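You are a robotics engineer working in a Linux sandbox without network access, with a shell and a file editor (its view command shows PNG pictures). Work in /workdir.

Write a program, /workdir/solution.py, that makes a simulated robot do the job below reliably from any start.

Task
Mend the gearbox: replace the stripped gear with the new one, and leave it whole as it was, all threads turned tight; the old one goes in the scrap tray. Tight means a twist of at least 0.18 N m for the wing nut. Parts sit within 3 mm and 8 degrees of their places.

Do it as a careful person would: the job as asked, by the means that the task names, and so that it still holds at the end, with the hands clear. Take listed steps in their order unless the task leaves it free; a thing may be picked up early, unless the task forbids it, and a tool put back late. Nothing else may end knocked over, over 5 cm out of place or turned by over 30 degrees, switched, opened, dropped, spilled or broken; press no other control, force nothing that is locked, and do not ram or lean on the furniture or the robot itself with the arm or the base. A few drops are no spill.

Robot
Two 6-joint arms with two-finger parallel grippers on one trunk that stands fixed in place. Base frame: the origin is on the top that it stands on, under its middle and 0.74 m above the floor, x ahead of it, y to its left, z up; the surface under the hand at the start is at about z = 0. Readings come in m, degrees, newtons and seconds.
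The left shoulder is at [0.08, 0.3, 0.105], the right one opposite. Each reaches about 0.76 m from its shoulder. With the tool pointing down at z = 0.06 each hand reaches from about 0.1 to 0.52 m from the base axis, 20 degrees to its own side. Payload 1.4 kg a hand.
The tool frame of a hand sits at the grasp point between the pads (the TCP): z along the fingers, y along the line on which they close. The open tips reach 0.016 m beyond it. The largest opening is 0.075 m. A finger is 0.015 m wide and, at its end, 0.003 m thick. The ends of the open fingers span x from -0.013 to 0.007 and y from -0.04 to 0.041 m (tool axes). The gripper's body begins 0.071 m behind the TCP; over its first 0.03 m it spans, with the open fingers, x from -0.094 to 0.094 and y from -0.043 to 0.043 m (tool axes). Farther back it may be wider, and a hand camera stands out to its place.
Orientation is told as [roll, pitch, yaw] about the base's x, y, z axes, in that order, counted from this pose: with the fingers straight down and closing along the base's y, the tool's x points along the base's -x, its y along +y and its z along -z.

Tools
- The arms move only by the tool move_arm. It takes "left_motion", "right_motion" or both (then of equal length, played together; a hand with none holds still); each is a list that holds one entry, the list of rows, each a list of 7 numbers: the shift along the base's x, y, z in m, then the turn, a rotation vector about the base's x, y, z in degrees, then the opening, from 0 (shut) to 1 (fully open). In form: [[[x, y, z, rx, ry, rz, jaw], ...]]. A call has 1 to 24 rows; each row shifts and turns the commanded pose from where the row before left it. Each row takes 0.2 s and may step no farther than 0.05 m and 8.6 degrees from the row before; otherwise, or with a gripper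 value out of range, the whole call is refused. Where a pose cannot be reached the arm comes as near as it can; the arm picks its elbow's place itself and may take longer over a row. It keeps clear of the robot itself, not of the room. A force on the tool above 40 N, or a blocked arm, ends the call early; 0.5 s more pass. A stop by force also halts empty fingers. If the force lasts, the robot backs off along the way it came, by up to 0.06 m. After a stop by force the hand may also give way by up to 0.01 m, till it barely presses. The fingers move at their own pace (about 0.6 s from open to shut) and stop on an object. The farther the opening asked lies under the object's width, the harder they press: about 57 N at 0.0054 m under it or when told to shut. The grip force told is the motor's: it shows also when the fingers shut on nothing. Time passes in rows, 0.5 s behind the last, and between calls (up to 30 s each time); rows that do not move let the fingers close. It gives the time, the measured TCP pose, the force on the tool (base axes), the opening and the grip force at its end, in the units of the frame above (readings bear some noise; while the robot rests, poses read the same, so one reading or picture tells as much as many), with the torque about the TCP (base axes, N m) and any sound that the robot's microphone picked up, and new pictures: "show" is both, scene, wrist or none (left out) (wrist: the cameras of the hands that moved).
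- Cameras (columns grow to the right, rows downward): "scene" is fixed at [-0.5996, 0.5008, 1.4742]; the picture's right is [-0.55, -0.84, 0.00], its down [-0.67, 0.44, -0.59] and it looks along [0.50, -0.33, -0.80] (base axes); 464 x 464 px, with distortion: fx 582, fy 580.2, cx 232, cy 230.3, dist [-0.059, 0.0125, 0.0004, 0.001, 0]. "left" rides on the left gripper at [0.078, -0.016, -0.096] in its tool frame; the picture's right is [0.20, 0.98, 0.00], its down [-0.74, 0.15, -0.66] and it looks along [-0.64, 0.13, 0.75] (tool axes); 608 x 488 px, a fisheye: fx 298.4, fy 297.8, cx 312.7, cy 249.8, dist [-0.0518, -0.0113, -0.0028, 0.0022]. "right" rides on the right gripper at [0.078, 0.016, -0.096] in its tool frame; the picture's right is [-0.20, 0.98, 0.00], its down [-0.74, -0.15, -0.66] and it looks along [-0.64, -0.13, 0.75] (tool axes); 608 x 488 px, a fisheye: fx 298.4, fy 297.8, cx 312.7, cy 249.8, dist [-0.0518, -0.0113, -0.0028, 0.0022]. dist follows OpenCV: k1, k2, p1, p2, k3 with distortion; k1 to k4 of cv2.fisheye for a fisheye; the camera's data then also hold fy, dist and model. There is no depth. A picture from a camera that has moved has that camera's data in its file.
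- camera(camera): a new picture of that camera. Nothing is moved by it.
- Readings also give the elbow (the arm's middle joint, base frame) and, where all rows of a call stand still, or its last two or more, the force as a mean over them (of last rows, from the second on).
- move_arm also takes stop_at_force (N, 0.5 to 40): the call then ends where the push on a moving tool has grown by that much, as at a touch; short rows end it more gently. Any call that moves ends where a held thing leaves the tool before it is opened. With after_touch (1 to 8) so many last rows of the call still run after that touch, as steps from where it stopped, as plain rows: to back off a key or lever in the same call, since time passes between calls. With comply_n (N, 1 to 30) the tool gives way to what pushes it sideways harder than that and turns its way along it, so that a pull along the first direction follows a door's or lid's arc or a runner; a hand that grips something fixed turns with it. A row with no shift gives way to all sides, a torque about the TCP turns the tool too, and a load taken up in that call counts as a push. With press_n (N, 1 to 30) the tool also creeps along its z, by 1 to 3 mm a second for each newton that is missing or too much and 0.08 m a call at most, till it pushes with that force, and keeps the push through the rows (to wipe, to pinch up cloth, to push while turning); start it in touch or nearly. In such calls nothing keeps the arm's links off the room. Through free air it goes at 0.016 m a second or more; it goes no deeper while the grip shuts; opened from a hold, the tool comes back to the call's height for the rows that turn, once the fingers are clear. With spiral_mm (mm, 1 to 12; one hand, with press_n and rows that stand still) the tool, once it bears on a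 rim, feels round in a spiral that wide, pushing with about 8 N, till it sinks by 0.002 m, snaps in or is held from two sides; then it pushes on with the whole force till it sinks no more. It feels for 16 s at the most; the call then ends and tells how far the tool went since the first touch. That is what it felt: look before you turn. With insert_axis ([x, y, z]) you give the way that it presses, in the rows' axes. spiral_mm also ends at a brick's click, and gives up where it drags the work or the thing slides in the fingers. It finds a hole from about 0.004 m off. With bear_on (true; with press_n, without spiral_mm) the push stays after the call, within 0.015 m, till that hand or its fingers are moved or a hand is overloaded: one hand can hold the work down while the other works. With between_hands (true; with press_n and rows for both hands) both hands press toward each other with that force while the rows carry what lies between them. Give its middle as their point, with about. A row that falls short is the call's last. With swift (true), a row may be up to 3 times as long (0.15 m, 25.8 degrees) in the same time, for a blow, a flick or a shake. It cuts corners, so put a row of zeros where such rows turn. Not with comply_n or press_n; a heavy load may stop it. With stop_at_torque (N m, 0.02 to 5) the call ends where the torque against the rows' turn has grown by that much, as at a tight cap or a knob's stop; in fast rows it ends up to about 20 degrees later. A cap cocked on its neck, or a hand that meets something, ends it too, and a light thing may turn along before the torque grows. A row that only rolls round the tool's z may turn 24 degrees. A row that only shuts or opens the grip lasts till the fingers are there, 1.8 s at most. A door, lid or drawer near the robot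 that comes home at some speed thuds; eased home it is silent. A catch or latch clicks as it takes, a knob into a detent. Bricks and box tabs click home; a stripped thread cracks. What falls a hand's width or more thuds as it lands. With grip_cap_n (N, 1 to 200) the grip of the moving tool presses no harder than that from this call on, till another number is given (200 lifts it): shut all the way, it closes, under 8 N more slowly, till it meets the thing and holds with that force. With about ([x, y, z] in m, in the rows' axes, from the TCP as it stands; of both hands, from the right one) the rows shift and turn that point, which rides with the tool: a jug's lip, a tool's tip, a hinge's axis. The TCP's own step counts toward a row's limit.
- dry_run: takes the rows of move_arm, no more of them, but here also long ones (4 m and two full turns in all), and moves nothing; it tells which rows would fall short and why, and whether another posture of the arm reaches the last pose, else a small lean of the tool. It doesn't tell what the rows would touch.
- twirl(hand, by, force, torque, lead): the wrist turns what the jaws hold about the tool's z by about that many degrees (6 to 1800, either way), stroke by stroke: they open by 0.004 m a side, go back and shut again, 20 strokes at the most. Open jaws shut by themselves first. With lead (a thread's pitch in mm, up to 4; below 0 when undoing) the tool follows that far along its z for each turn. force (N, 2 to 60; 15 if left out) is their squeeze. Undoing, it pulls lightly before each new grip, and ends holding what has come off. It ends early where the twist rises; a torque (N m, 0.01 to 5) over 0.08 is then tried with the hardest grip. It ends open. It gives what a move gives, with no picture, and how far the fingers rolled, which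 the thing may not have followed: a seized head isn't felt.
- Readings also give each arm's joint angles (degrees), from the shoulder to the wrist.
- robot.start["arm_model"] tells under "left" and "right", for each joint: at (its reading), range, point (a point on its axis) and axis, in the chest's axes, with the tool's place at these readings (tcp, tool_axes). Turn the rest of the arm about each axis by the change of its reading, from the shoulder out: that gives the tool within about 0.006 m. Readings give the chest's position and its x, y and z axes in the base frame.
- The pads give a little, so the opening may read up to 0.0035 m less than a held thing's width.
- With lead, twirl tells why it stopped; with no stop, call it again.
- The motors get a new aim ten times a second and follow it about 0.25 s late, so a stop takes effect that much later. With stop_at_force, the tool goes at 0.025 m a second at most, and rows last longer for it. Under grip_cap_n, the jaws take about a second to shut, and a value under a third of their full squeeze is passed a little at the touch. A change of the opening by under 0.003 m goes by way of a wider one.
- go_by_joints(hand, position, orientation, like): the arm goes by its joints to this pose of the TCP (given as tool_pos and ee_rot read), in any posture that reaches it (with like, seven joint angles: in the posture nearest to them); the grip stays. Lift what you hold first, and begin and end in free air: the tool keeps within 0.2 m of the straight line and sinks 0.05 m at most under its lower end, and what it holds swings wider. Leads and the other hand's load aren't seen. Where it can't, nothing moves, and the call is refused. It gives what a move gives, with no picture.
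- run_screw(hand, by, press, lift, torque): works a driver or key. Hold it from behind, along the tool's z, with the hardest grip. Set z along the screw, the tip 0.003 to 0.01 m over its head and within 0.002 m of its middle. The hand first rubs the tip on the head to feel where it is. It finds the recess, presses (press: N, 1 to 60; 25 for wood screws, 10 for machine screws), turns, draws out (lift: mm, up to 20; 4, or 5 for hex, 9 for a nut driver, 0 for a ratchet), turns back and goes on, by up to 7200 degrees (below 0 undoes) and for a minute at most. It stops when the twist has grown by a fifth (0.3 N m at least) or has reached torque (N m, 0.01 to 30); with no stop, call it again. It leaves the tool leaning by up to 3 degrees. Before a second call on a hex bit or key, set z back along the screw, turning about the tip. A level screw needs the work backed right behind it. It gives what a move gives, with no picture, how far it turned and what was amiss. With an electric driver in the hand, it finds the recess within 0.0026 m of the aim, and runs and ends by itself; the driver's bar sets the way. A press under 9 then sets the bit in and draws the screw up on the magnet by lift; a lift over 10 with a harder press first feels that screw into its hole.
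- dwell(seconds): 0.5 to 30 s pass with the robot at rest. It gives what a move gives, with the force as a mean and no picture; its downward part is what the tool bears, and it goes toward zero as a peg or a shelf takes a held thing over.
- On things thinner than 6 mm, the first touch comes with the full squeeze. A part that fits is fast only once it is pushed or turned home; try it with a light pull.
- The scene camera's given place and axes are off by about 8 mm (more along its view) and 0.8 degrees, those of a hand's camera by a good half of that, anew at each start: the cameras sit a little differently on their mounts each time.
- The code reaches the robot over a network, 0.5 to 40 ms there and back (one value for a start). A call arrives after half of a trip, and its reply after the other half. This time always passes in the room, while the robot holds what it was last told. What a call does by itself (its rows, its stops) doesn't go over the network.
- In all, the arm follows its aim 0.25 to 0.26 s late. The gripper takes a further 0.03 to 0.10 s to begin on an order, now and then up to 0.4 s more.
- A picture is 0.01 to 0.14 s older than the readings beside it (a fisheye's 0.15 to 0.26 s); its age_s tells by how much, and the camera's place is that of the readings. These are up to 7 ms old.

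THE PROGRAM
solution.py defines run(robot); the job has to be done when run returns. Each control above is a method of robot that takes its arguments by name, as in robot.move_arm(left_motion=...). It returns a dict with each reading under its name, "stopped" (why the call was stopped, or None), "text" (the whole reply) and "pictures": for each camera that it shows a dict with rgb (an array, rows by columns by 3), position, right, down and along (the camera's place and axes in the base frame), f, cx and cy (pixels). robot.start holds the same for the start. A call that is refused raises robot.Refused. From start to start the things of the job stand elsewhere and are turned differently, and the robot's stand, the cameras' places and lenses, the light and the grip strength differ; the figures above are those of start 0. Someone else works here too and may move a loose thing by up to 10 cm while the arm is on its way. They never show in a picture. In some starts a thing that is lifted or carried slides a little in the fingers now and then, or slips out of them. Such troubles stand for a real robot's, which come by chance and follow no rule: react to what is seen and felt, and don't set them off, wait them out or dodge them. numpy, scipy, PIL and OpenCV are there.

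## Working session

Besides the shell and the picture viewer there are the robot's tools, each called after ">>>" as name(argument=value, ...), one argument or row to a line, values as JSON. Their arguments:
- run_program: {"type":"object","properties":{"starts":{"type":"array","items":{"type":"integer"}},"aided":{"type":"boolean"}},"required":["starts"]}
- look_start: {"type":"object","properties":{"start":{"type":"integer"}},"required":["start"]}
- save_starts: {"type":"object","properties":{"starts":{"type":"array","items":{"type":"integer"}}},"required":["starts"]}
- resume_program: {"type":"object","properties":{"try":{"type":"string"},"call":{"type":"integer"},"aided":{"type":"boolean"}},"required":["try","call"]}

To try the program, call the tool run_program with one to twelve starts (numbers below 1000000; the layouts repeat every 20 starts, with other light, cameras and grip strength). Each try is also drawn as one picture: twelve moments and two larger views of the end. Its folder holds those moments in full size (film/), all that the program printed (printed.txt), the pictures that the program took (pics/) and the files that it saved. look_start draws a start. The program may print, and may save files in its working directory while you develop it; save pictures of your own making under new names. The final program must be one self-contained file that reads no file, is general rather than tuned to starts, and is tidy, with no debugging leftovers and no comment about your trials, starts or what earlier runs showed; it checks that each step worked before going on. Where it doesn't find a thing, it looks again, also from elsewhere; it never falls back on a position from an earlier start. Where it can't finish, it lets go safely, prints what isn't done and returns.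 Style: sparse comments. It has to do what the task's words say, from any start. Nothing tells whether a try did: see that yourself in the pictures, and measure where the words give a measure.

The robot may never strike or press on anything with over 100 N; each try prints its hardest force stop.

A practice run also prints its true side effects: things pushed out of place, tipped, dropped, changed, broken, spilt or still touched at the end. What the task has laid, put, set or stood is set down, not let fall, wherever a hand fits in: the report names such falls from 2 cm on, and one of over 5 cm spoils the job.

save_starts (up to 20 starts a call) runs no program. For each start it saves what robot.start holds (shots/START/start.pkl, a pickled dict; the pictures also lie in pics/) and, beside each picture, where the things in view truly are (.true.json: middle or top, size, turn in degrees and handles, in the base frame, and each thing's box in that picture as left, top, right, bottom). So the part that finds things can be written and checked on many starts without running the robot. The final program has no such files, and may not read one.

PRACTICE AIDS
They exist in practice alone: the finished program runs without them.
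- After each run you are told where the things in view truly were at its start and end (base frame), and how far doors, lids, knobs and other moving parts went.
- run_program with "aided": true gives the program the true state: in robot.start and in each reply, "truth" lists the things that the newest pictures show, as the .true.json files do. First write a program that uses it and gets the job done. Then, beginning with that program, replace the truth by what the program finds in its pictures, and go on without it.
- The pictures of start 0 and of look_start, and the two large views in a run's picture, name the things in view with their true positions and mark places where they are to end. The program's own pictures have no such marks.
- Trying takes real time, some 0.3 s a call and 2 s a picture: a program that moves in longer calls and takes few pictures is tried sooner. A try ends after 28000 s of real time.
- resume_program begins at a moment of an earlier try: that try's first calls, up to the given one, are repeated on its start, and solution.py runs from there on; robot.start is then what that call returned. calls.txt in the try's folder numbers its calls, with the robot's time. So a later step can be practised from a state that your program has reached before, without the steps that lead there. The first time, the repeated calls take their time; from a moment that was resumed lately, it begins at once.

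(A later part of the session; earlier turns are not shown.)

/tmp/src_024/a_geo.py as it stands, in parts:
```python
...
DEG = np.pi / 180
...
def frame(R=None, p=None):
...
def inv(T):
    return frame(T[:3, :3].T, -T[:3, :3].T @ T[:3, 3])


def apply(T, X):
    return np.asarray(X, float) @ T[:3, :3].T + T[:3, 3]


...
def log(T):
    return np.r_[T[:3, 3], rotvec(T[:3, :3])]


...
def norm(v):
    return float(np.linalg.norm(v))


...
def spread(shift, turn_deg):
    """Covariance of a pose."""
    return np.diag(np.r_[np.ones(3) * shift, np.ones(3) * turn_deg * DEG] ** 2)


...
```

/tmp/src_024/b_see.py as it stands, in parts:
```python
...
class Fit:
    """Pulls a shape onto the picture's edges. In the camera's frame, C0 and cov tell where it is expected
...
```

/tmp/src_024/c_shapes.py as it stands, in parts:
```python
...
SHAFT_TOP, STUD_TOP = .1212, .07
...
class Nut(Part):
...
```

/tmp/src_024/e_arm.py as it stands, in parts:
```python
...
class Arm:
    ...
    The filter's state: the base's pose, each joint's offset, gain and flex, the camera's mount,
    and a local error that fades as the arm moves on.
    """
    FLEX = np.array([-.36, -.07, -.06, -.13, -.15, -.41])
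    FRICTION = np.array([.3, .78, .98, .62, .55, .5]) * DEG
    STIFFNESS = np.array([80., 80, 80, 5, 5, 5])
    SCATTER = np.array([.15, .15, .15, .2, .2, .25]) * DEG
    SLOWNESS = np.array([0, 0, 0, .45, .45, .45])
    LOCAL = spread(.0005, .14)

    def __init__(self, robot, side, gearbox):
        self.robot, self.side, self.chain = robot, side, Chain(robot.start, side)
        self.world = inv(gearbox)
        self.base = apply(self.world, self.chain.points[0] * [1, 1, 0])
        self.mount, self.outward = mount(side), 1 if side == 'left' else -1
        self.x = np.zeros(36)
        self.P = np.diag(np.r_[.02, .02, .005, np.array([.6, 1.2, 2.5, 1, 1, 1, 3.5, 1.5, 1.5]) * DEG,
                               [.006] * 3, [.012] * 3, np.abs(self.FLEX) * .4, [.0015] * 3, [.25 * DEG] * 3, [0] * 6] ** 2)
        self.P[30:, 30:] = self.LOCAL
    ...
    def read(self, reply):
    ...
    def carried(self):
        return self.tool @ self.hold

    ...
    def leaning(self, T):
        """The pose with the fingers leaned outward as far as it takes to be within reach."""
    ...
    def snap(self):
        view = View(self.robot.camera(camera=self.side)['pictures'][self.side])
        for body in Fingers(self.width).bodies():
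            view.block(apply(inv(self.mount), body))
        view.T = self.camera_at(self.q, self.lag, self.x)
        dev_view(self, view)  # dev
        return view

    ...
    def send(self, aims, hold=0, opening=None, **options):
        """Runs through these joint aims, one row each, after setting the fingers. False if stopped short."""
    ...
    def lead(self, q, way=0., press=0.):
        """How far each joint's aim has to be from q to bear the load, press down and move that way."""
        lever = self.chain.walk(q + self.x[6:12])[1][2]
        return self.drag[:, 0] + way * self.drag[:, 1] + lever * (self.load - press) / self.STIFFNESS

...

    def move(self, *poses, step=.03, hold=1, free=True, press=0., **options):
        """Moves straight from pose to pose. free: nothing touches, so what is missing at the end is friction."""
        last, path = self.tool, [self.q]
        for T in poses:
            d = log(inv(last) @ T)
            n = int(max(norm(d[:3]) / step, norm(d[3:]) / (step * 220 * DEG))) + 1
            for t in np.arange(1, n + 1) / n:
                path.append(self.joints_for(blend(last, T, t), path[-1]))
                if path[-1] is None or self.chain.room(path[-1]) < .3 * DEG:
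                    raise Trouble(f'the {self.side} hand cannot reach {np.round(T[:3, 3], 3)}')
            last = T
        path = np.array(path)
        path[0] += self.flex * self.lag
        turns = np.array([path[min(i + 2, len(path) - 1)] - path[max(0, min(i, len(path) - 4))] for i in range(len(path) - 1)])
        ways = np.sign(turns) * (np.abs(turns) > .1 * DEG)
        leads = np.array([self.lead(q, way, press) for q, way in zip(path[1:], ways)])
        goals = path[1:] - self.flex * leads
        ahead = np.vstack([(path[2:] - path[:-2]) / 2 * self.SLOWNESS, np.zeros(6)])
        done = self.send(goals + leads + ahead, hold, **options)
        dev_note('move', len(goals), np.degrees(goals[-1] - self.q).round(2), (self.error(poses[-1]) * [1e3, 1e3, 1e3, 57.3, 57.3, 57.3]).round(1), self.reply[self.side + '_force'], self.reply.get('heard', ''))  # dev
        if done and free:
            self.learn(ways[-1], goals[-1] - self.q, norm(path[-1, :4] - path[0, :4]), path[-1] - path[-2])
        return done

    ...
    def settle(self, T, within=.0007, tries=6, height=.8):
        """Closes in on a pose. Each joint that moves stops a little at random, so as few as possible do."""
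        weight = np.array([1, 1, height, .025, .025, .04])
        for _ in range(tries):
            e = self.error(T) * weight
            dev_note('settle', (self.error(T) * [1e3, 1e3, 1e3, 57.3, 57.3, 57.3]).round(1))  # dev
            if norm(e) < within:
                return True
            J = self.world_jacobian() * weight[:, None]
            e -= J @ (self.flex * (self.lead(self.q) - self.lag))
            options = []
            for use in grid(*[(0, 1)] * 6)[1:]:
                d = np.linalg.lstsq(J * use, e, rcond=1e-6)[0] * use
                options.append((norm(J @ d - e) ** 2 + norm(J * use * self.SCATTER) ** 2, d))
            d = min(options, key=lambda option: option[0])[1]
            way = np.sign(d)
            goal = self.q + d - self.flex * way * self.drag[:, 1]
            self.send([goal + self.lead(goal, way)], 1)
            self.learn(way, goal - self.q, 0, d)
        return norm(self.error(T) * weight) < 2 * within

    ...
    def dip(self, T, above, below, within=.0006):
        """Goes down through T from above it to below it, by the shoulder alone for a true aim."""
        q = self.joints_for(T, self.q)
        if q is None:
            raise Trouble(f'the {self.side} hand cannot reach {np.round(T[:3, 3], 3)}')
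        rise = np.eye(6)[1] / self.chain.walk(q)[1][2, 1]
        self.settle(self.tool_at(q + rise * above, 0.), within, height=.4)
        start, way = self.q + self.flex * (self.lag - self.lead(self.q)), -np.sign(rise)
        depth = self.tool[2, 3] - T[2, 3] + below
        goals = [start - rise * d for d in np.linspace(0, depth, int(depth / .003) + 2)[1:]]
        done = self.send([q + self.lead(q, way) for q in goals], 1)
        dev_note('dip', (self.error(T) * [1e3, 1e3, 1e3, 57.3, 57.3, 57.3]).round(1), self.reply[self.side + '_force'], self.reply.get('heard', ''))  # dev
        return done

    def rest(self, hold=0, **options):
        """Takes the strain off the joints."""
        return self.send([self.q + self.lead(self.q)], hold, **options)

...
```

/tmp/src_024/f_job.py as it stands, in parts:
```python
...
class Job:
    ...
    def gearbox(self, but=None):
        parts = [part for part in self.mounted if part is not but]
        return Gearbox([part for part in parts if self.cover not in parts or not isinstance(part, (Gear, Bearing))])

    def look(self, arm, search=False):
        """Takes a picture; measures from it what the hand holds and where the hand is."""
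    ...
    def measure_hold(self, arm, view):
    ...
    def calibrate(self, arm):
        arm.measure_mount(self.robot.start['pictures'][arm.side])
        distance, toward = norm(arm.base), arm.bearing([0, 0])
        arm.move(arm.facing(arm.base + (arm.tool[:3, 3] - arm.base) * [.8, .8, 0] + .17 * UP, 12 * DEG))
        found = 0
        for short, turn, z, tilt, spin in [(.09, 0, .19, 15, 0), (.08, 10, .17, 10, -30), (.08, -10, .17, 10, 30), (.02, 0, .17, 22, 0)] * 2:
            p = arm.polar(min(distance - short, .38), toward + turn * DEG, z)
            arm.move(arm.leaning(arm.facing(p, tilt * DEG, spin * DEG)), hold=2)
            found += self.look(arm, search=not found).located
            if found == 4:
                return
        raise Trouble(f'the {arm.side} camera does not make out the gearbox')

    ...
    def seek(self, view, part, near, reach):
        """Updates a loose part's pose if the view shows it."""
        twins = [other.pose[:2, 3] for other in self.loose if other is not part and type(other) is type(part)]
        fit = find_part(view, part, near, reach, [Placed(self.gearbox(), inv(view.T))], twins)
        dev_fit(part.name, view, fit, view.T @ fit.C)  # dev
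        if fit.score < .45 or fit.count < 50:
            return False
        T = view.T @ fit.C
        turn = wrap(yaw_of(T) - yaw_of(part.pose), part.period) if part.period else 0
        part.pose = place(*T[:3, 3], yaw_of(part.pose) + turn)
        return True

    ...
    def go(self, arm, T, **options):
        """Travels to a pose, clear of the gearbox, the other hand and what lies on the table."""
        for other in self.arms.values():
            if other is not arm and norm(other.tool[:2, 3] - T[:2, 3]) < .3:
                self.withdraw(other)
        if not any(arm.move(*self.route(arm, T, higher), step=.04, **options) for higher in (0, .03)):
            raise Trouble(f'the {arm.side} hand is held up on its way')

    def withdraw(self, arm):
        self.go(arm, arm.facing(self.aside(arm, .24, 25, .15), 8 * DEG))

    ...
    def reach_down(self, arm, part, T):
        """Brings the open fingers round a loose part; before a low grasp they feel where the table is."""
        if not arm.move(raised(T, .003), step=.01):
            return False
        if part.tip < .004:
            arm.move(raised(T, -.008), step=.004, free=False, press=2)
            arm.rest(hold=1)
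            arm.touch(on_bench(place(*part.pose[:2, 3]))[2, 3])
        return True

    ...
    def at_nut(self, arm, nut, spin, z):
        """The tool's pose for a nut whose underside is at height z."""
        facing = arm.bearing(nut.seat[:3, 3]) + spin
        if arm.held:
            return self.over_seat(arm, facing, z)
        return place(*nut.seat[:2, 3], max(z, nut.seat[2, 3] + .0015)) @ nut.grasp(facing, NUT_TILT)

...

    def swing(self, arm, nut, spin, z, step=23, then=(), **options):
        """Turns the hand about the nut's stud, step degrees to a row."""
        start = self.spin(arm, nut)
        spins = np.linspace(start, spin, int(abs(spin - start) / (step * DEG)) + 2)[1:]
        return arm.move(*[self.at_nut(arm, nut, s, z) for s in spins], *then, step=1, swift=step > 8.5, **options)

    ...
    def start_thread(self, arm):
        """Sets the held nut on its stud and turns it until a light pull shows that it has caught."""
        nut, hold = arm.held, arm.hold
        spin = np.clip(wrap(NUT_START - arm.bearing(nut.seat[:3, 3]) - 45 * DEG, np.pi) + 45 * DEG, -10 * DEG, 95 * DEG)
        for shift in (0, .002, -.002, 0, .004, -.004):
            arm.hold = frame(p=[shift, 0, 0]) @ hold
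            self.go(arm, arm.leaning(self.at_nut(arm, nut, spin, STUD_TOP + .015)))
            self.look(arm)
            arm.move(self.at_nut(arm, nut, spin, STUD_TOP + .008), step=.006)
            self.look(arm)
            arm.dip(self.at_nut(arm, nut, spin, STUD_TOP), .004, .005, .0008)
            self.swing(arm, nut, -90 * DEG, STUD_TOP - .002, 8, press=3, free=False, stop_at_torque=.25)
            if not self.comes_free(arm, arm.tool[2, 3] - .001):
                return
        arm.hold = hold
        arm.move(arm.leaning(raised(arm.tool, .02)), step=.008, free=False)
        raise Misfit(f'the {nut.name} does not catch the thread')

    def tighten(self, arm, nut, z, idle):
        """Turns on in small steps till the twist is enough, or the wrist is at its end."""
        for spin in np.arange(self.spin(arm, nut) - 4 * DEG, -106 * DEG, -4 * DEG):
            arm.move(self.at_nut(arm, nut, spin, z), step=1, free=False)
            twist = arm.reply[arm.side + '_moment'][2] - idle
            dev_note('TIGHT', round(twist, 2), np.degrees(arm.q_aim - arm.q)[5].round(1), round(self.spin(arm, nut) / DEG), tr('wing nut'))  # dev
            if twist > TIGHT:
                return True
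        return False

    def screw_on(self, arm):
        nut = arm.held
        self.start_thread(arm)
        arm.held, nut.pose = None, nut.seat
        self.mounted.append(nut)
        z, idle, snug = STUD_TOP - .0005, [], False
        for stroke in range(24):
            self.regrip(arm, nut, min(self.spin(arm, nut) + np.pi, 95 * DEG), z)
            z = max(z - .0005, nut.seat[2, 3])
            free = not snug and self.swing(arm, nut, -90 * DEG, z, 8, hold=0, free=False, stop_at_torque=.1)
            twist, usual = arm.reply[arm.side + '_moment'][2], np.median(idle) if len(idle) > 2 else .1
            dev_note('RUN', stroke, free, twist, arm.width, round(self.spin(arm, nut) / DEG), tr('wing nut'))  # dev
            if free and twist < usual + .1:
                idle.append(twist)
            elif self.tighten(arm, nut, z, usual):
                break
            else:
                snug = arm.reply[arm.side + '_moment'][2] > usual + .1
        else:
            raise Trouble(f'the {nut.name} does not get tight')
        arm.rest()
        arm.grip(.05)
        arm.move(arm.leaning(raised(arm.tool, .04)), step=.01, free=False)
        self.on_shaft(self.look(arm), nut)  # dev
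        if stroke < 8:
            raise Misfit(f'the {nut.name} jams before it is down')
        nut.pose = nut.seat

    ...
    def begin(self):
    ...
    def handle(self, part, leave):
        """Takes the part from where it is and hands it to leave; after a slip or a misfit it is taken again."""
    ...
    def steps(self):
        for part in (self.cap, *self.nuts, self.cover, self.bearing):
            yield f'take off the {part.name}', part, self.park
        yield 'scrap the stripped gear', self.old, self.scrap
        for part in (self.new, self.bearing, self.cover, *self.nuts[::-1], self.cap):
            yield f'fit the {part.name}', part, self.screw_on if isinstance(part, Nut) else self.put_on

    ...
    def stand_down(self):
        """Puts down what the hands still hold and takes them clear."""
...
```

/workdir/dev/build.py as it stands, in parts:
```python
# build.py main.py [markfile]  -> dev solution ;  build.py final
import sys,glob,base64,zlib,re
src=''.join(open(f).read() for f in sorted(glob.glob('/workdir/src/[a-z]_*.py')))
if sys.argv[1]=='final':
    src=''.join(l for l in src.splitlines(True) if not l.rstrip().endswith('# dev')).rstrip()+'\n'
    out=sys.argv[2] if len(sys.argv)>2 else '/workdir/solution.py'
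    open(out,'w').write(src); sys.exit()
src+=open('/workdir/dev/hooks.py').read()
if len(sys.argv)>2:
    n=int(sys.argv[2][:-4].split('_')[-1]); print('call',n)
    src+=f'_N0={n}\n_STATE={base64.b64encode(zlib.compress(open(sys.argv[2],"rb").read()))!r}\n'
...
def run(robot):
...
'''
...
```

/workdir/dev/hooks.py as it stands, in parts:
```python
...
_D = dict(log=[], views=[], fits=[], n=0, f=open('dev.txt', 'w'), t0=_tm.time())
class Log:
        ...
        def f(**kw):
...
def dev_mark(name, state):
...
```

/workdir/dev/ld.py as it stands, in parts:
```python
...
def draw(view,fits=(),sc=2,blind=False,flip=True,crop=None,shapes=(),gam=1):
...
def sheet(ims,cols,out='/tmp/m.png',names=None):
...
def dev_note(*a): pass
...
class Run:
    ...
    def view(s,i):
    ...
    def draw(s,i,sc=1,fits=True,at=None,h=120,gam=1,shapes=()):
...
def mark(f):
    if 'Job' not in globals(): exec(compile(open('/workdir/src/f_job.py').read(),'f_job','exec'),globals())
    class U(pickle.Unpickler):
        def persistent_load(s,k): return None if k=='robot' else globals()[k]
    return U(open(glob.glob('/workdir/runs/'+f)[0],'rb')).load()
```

View /tmp/m.png

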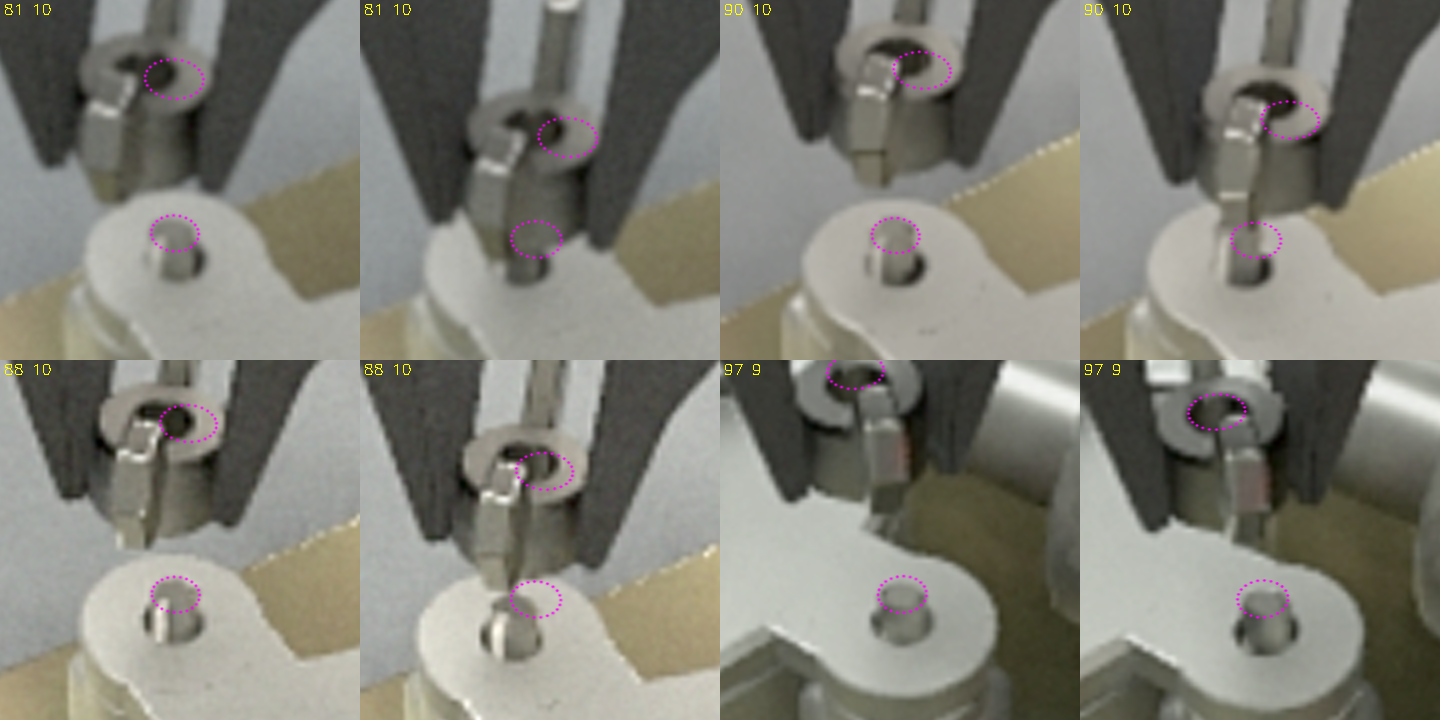

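```bash
cd /workdir; cat > /tmp/t.py <<'E'
exec(open('/workdir/dev/ld.py').read())
np.set_printoptions(precision=1,suppress=True)
import collections
res=collections.defaultdict(list)
nm={0:'spline cap',11:'spline cap',3:'gearbox cover',8:'gearbox cover',5:'stripped gear',6:'new gear'}
H={'spline cap':.016,'gearbox cover':.016,'stripped gear':.018,'new gear':.018}
for d in sorted(glob.glob('/workdir/runs/024_*')):
  R=Run(d); txt=open(R.dir+'/dev.txt').read().splitlines()
  G=np.array({t['name']:t for t in R.log[0][2]['truth']}['spline cap']['centre'][:2]); st=None
  for l in txt:
    w=l.split()
    if len(w)>2 and w[1]=='STEP': st=int(w[2])
    if len(w)>2 and w[1]=='view' and st in nm:
        v=R.views[int(w[2])]; F={f['name']:f for f in v['fits']}
        if 'held' in F and F.get('box',{'score':0})['score']>.4:
            p=apply(v['T']@F['held']['C'],[0,0,H[nm[st]]])
            ts=[np.array(t['centre'])-[*G,0] for t in v['truth'] if t['name']==nm[st]]
            if ts and norm(p[:2])<.02: res[st,v['side'],p[2]>.135].append((ts[0]-p)*1e3)
for k in sorted(res): a=np.array(res[k]); print(k,len(a),np.median(a,0),a.std(0))
R=Run('024_start81'); txt=open(R.dir+'/dev.txt').read().splitlines()
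i=[k for k,l in enumerate(txt) if ' STEP 10' in l][0]; j=[k for k,l in enumerate(txt) if k>i and ' dip ' in l][0]
print('\n'.join(l[:200] for l in txt[j-12:j+1]))
n=int(txt[j].split()[0])
for k in range(n-8,n+1):
    nme,kw,r=R.log[k]; print(k,nme,r.get('time_s'),r.get('left_tool_pos'),r.get('left_joint angles'),[t['centre'] for t in r.get('truth',[]) if t['name']=='wing nut'][:2],{c:(p.get('age_s'),p['position']) for c,p in r['pictures'].items()})
E
python /tmp/t.py
```

```text
(0, 'left', np.False_) 10 [ 0.1 -0.1 -0.3] [0.3 0.3 0.3]
(0, 'left', np.True_) 10 [-0.7  0.7 -1.3] [0.4 0.4 0.8]
(0, 'right', np.False_) 2 [0.2 0.1 0.1] [0.1 0.2 0.3]
(0, 'right', np.True_) 2 [-0.3 -0.7 -1.4] [0.  0.  0.1]
(3, 'left', np.False_) 10 [ 0.7 -0.1 -0.5] [0.4 0.2 0.2]
(3, 'left', np.True_) 10 [-0.5  0.9 -1.5] [0.6 0.5 0.3]
(3, 'right', np.False_) 2 [ 0.6 -0.1  0. ] [0.4 0.1 0.3]
(3, 'right', np.True_) 2 [-0.9 -0.5 -1.4] [0.  0.3 0.1]
(5, 'right', np.False_) 12 [-0.   0.1 -0.6] [0.3 0.3 0.2]
(5, 'right', np.True_) 12 [-0.9 -1.2 -1.7] [0.7 1.1 1.1]
(6, 'left', np.False_) 36 [ 0.3 -0.2 -1.1] [0.5 0.5 0.5]
(6, 'left', np.True_) 24 [ 0.2  0.4 -1.4] [0.7 0.6 0.4]
(8, 'left', np.False_) 30 [ 0.9  0.  -0.9] [0.5 0.4 0.4]
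(8, 'left', np.True_) 20 [ 1.   0.3 -1. ] [0.5 0.6 0.5]
(8, 'right', np.False_) 6 [ 0.7  0.2 -0.5] [0.4 0.3 0.3]
(8, 'right', np.True_) 4 [ 1.1  0.7 -1.2] [0.5 0.1 0.4]
(11, 'left', np.False_) 31 [ 0.5  0.7 -0.7] [0.5 0.4 0.7]
(11, 'left', np.True_) 23 [ 0.9  0.5 -0.6] [0.7 0.5 0.7]
(11, 'right', np.False_) 6 [ 0.7 -0.2 -0.5] [0.6 0.2 0.5]
(11, 'right', np.True_) 4 [ 0.9 -0.1 -1. ] [0.3 0.2 0.2]
436 move 14 [ 0.26  0.44 -0.29 -0.61  0.98 -1.2 ] [ 3.7  0.3 -1.1  1.  -0.8 -1.6] [4.5, -0.5, 1.3] 
437 view 88 left
437 fit box 0.49 416 [ 1.46 -1.3  -0.61 -0.12  0.05  0.1 ]
438 move 2 [ 0.19 -0.19 -0.06 -0.35  0.69 -1.11] [ 1.6  0.7  1.   0.6 -0.8 -1.4] [1.4, 0.6, 2.0] 
439 view 89 left
439 fit box 0.39 392 [-1.07  1.11 -0.41  0.11 -0.07 -0.12]
439 settle [ 1.8  0.6 -2.9  0.3 -1.6 -1.4]
440 settle [-0.4  1.2 -1.  -0.1 -1.2 -1. ]
441 settle [-0.5  0.8 -0.6 -0.2 -1.3 -0.1]
442 settle [-0.4  0.8 -0.6 -0.2 -1.3 -0. ]
443 settle [-0.1  0.9 -0.6 -0.2 -1.3  0.3]
444 settle [-0.7  0.1 -0.7 -0.2 -1.3  0.2]
446 dip [-0.5 -0.5 -0.7 -0.4 -1.6  0. ] [-4.4, 2.3, 4.5] 
438 move_arm 710.9 [0.3096, 0.1712, 0.0911] [22.8, 3.5, 0.0, 107.8, 67.6, 97.0, 76.3] [[0.312, 0.171, 0.086], [0.31, 0.027, 0.073]] {}
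439 camera None None None [[0.312, 0.171, 0.086], [0.31, 0.027, 0.073]] {'left': (0.259, array([0.3, 0.1, 0.2]))}
440 move_arm 712.0 [0.312, 0.1714, 0.0891] [22.8, 3.9, 0.0, 107.8, 67.1, 97.4, 75.9] [[0.314, 0.171, 0.084], [0.31, 0.027, 0.073]] {}
441 move_arm 712.9 [0.3115, 0.1716, 0.0891] [22.8, 3.8, 0.0, 107.8, 67.1, 97.3, 75.0] [[0.314, 0.171, 0.084], [0.31, 0.027, 0.073]] {}
442 move_arm 713.8 [0.3114, 0.1716, 0.0891] [22.8, 3.8, 0.0, 107.8, 67.1, 97.3, 74.9] [[0.313, 0.171, 0.084], [0.31, 0.027, 0.073]] {}
443 move_arm 714.8 [0.3111, 0.1716, 0.0891] [22.8, 3.8, 0.0, 107.8, 67.1, 97.3, 74.6] [[0.313, 0.171, 0.084], [0.31, 0.027, 0.073]] {}
444 move_arm 715.7 [0.3117, 0.1723, 0.0892] [22.7, 3.9, 0.0, 107.8, 67.1, 97.4, 74.7] [[0.313, 0.171, 0.084], [0.31, 0.027, 0.073]] {}
445 move_arm 716.6 [0.3116, 0.1722, 0.0893] [22.7, 3.9, 0.0, 107.8, 67.1, 97.3, 74.6] [[0.313, 0.171, 0.084], [0.31, 0.027, 0.073]] {}
446 move_arm 718.1 [0.3113, 0.1728, 0.0846] [22.6, 5.1, 0.0, 107.6, 67.3, 97.4, 74.7] [[0.313, 0.172, 0.079], [0.31, 0.027, 0.073]] {}
```

```bash
cd /workdir; cat > exp/lag.py <<'E'
def main(robot):
    J=Job(robot); J.begin()
    def pose(arm):
        v=arm.snap(); C0=inv(v.T)
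        f=max((Fit(v,J.gearbox(),C0,spread(.003,.5),(),s) for s in ((3,2,1.2),(8,5,3,2,1.2))),key=lambda f:f.score)
        return inv(f.C)@inv(arm.mount),arm.tool,f.score
    def test(arm,name):
        a,ra,sa=pose(arm); arm.send([],1); b,rb,sb=pose(arm); arm.send([],1); c,rc,sc=pose(arm)
        f=lambda A,B:((B-A)[:3,3]*1e3).round(1)
        print(name,'pic',f(a,b),f(b,c),'read',f(ra,rb),f(rb,rc),'pic-read',f(rb,b),round(sa,2),round(sb,2))
    arm=J.arms['left']; nut=J.nuts[0]
    for hold in (1,3):
        J.withdraw(arm)
        J.go(arm,arm.leaning(J.at_nut(arm,nut,80*DEG,.115)),hold=hold); test(arm,f'go{hold}')
        for d in ([.003,-.003,-.007],[-.003,.003,0],[0,0,.007]):
            arm.move(frame(p=d)@arm.tool,step=.006,hold=hold); test(arm,f'small{hold}')
    J.stand_down()
E
python dev/build.py exp/lag.py
```

```text
(no output)
```

>>> run_program(
  starts=[81,90],
  aided=true,
)

```text
start 81: the program ran to its end; ended at 84 s after 86 calls; force stops 0; side effects: none; picture: runs/025_start81/film.png
truly, at the start (base frame, m): new gear middle [0.367, 0.334, 0.018], turned 166.0 degrees; gearbox cover middle [0.31, 0.1, 0.072], turned -90.0 degrees; wing nut middle [0.31, 0.173, 0.073], turned -90.0 degrees; wing nut middle [0.31, 0.027, 0.073], turned -90.0 degrees; spline cap middle [0.31, 0.1, 0.108], turned -90.0 degrees; scrap tray top [0.32, -0.22, 0.004], turned -90.0 degrees; scrap tray middle [0.32, -0.22, 0.015], turned -90.0 degrees; leaflet middle [0.651, 0.2, 0.133], turned -82.0 degrees; parts bin middle [0.665, -0.43, 0.063], turned -88.0 degrees
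truly, at the end (base frame, m): new gear middle [0.367, 0.334, 0.018], turned 166.0 degrees; gearbox cover middle [0.31, 0.1, 0.072], turned -90.0 degrees; wing nut middle [0.31, 0.173, 0.073], turned -90.0 degrees; wing nut middle [0.31, 0.027, 0.073], turned -90.0 degrees; spline cap middle [0.31, 0.1, 0.108], turned -90.0 degrees; scrap tray top [0.32, -0.22, 0.004], turned -90.0 degrees; scrap tray middle [0.32, -0.22, 0.015], turned -90.0 degrees; leaflet middle [0.651, 0.2, 0.133], turned -82.0 degrees; parts bin middle [0.665, -0.43, 0.063], turned -88.0 degrees
go1 pic [ 2.5 -0.8 -1.3] [-0.1 -0.  -0.1] read [ 0.6 -0.1 -0.5] [-0.1  0.2  0.1] pic-read [ 0.5  1.3 -0.6] 0.61 0.64
small1 pic [ 0.7 -0.4 -0.3] [-0.1 -0.  -0.1] read [ 0.1 -0.1 -0.1] [-0. -0. -0.] pic-read [ 0.5  0.9 -0.8] 0.66 0.65
small1 pic [-0.3  0.3  1.7] [-0.1  0.1 -0. ] read [-0.1  0.1  0. ] [0.  0.1 0. ] pic-read [-0.1  0.9 -0.7] 0.62 0.61
small1 pic [-1.4  0.7  0.1] [ 0.1 -0.   0.1] read [-0.3  0.2  0.1] [ 0.1 -0.1  0.1] pic-read [ 0.1  0.8 -0.4] 0.64 0.63
go3 pic [ 0.1 -0.1 -0.1] [-0.1 -0.  -0.1] read [-0.   0.  -0.1] [-0.1 -0.  -0.1] pic-read [ 0.6  1.2 -1. ] 0.63 0.62
small3 pic [-0.2 -0.  -0.1] [ 0.  -0.  -0.1] read [ 0.  -0.  -0.1] [-0.1 -0.  -0.1] pic-read [ 0.4  1.  -1.1] 0.63 0.63
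small3 pic [-0.1  0.  -0. ] [-0.1  0.1 -0. ] read [0.  0.1 0. ] [-0.1 -0.   0. ] pic-read [-0.3  1.  -0.6] 0.6 0.6
small3 pic [ 0.1 -0.   0.1] [-0. -0.  0.] read [0.1 0.  0.1] [-0.  -0.1  0.1] pic-read [ 0.7  0.8 -0.6] 0.62 0.62

start 90: the program ran to its end; ended at 93 s after 88 calls; force stops 0; side effects: none; picture: runs/025_start90/film.png
truly, at the start (base frame, m): new gear middle [0.26, 0.182, 0.018], turned 27.0 degrees; gearbox cover middle [0.31, -0.05, 0.072], turned -90.0 degrees; wing nut middle [0.31, 0.023, 0.073], turned -90.0 degrees; wing nut middle [0.31, -0.123, 0.073], turned -90.0 degrees; spline cap middle [0.31, -0.05, 0.108], turned -90.0 degrees; scrap tray top [0.32, -0.37, 0.004], turned -90.0 degrees; scrap tray middle [0.32, -0.37, 0.015], turned -90.0 degrees; leaflet middle [0.631, -0.196, 0.133], turned -102.0 degrees; parts bin middle [0.665, -0.58, 0.063], turned -88.0 degrees
truly, at the end (base frame, m): new gear middle [0.26, 0.182, 0.018], turned 27.0 degrees; gearbox cover middle [0.31, -0.05, 0.072], turned -90.0 degrees; wing nut middle [0.31, 0.023, 0.073], turned -90.0 degrees; wing nut middle [0.31, -0.123, 0.073], turned -90.0 degrees; spline cap middle [0.31, -0.05, 0.108], turned -90.0 degrees; scrap tray top [0.32, -0.37, 0.004], turned -90.0 degrees; scrap tray middle [0.32, -0.37, 0.015], turned -90.0 degrees; leaflet middle [0.631, -0.196, 0.133], turned -102.0 degrees; parts bin middle [0.665, -0.58, 0.063], turned -88.0 degrees
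go1 pic [ 1.8 -0.9 -1.2] [-0.  -0.  -0.1] read [ 0.6 -0.6  0. ] [-0.   0.  -0.1] pic-read [ 0.4  0.2 -0.3] 0.69 0.69
small1 pic [ 0.4 -0.4 -0.5] [-0.   0.1 -0.1] read [ 0.5 -0.1 -0.2] [ 0.   0.1 -0.1] pic-read [-0.6 -0.9 -0.3] 0.69 0.7
small1 pic [ 0.7 -0.6  3. ] [-0.1  0.1 -0. ] read [0.3 0.  0.3] [-0.1  0.1 -0.1] pic-read [-0.3 -0.6 -0.2] 0.68 0.68
small1 pic [-0.3  0.4 -0. ] [-0.  -0.   0.1] read [-0.1 -0.2 -0. ] [-0.   0.   0.1] pic-read [-0.5  0.   0. ] 0.68 0.68
go3 pic [ 0.  -0.  -0.1] [-0.   0.  -0.1] read [-0.   0.  -0.1] [-0.1 -0.  -0.1] pic-read [ 0.6 -0.4 -0.3] 0.7 0.7
small3 pic [-0.1  0.  -0.1] [-0.   0.  -0.1] read [-0.   0.  -0.1] [-0.1 -0.  -0.1] pic-read [-0.1 -0.3 -0.3] 0.68 0.68
small3 pic [ 0.  0. -0.] [-0.1  0.   0. ] read [ 0.  -0.  -0.1] [-0.1  0.1  0. ] pic-read [ 0.3 -0.4  0.2] 0.67 0.67
small3 pic [-0.1  0.1  0.1] [ 0.1 -0.1  0. ] read [ 0.1 -0.1 -0. ] [ 0.  -0.   0.1] pic-read [-0.1 -0.3  0.2] 0.7 0.69
```

```bash
cd /workdir; python - <<'E'
def sub(f,a,b,n=1):
    s=open(f).read(); assert s.count(a)==n,(f,a,s.count(a)); open(f,'w').write(s.replace(a,b))
F,A='src/f_job.py','src/e_arm.py'
sub(A,'''    LOCAL = spread(.0005, .14)
''','''    LOCAL = spread(.0005, .14)
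    CALM = 3  # still rows after which the arm is at rest even in the camera's delayed picture
''')
sub(A,'step=.03, hold=1, free=True','step=.03, hold=CALM, free=True')
sub(A,'self.send([goal + self.lead(goal, way)], 1)','self.send([goal + self.lead(goal, way)], 2)')
sub(A,'for q in goals], 1)','for q in goals], self.CALM)')
sub(F,', hold=2)',')',3)
sub(F,'arm.rest(hold=1)','arm.rest(arm.CALM)')
sub(F,'step=23, then=(), **options','step=23, then=(), hold=1, **options')
sub(F,'step=1, swift=step > 8.5,','step=1, hold=hold, swift=step > 8.5,')
sub(F,'arm.move(self.at_nut(arm, nut, spin, z), step=1, free=False)','arm.move(self.at_nut(arm, nut, spin, z), step=1, hold=1, free=False)')
E
cat > /tmp/t.py <<'E'
exec(open('/workdir/dev/ld.py').read())
ims=[];names=[]
nut=Nut('n',np.eye(4))
for s,step in ((97,9),(92,10),(85,9),(96,10)):
    R=Run(f'024_start{s}'); txt=open(R.dir+'/dev.txt').read().splitlines()
    st=None; ids=[]
    for l in txt:
        w=l.split()
        if len(w)>2 and w[1]=='STEP': st=int(w[2])
        if len(w)>2 and st==step and w[1]=='view' and any('nut' in f['name'] and 'shaft' not in f['name'] for f in R.views[int(w[2])]['fits']): ids.append(int(w[2]))
    for i in ids[-2:]:
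        v=R.view(i); f=[f for f in v.d['fits'] if 'nut' in f['name']][-1]; T=v.T@f['C']; h=30 if i==ids[-2] else 45
        ims+=[R.draw(i,sc=180/h,fits=k,at=T[:3,3]+[0,0,.01],h=h,gam=.8) for k in (False,True)]; names+=[f"{s} {f['score']:.2f}"]*2
sheet(ims,4,names=names)
E
python /tmp/t.py
```

```text
(no output)
```

View /tmp/m.png

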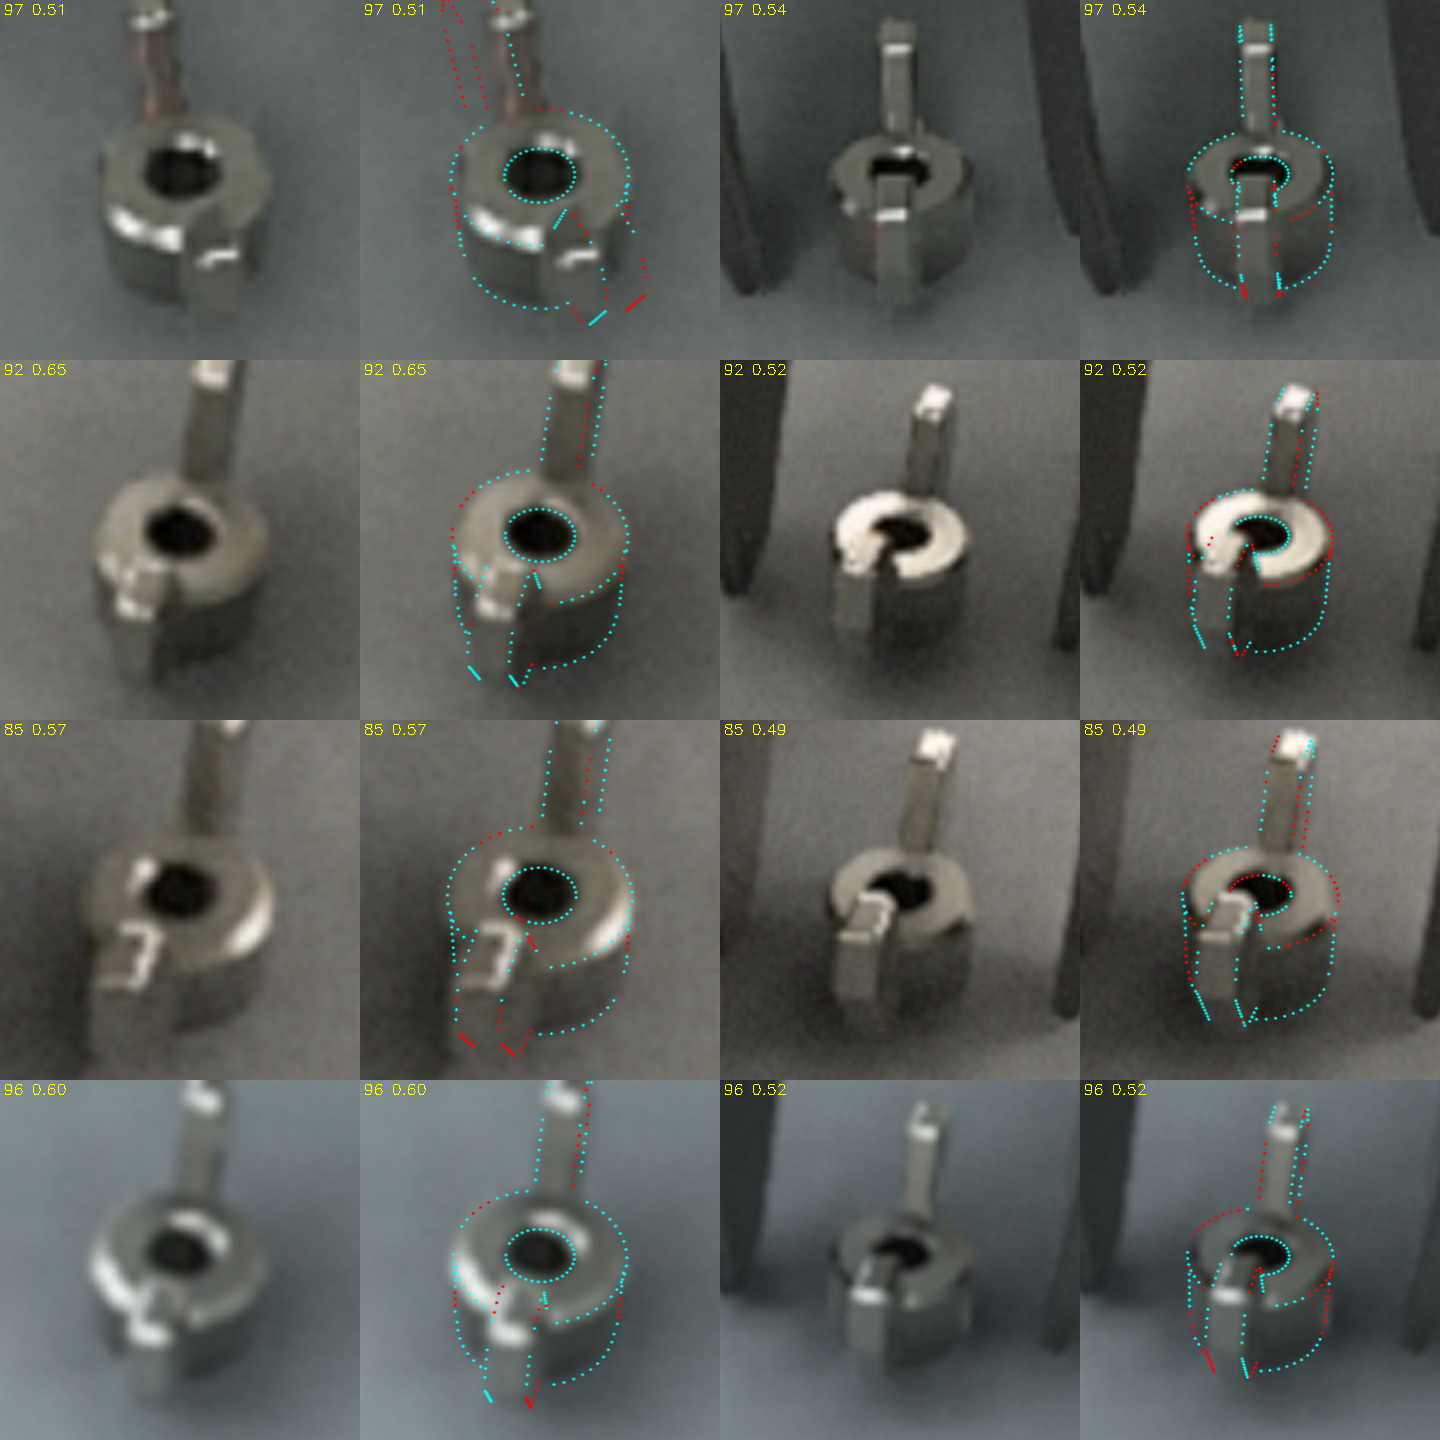

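```bash
cd /workdir; python - <<'E'
def sub(f,a,b,n=1):
    s=open(f).read(); assert s.count(a)==n,(f,a,s.count(a)); open(f,'w').write(s.replace(a,b))
F='src/f_job.py'
sub(F,'''            arm.hold = frame(p=[shift, 0, 0]) @ hold
            self.go(arm, arm.leaning(self.at_nut(arm, nut, spin, STUD_TOP + .015)))
            self.look(arm)
''','''            self.go(arm, arm.leaning(self.at_nut(arm, nut, spin, STUD_TOP + .015)))
            self.measure_hold(arm, self.look(arm))
            hold, arm.hold = arm.hold, frame(p=[shift, 0, 0]) @ arm.hold
''')
sub(F,'''        nut, hold = arm.held, arm.hold
''','''        nut = arm.held
''')
sub(F,'''                return
        arm.hold = hold
''','''                return
            arm.hold = hold
''')
sub(F,'if fit.score < .45 or fit.count < 50:','if fit.score < (.36 if reach < .03 else .43) or fit.count < 50:')
E
cat > exp/drop.py <<'E'
import random
def main(robot):
    J=Job(robot); J.stage=0; J.begin(); dev_mark('s0',J)
    rng=random.Random(int(abs(robot.start['left_tool_pos'][0])*1e4)+SEED)
    raw=robot._r; armed={}
    class Dropper:
        def __getattr__(s,k): return getattr(raw,k)
        def move_arm(s,**kw):
            for A in J.arms.values():
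                key=A.side+'_motion'
                if key in kw and A.held and armed.get('on') and len(kw[key][0])>=9 and A.carried[2,3]>.02 and not any(k.startswith('stop') for k in kw):
                    rows=[list(r) for r in kw[key][0]]
                    if norm(np.sum(rows,0)[:2])<.05: continue
                    k=rng.randrange(0,len(rows)-5)
                    for r in rows[k:k+2]: r[6]=min(1,(A.width+.014)/.075)
                    kw[key]=[rows]; armed['on']=False; dev_note('DROP',A.held.name,k,len(rows))
            return raw.move_arm(**kw)
    robot._r=Dropper()
    try:
        for k,(name,part,leave) in list(enumerate(J.steps()))[:UNTIL]:
            dev_note('STEP',k,name,_D.get('time')); armed['on']=k in DROPS
            J.handle(part,leave); J.stage=k+1; dev_mark(f's{k+1}',J)
        dev_note('DONE'); print('DONE')
    except Trouble as e:
        dev_note('FAIL',e,_tb.format_exc()); print('FAIL',e)
        dev_mark('fail',J)
        for A in J.arms.values(): A.snap()
    J.stand_down()
SEED=0; UNTIL=2; DROPS=(0,1)
E
python dev/build.py exp/drop.py
```

```text
(no output)
```

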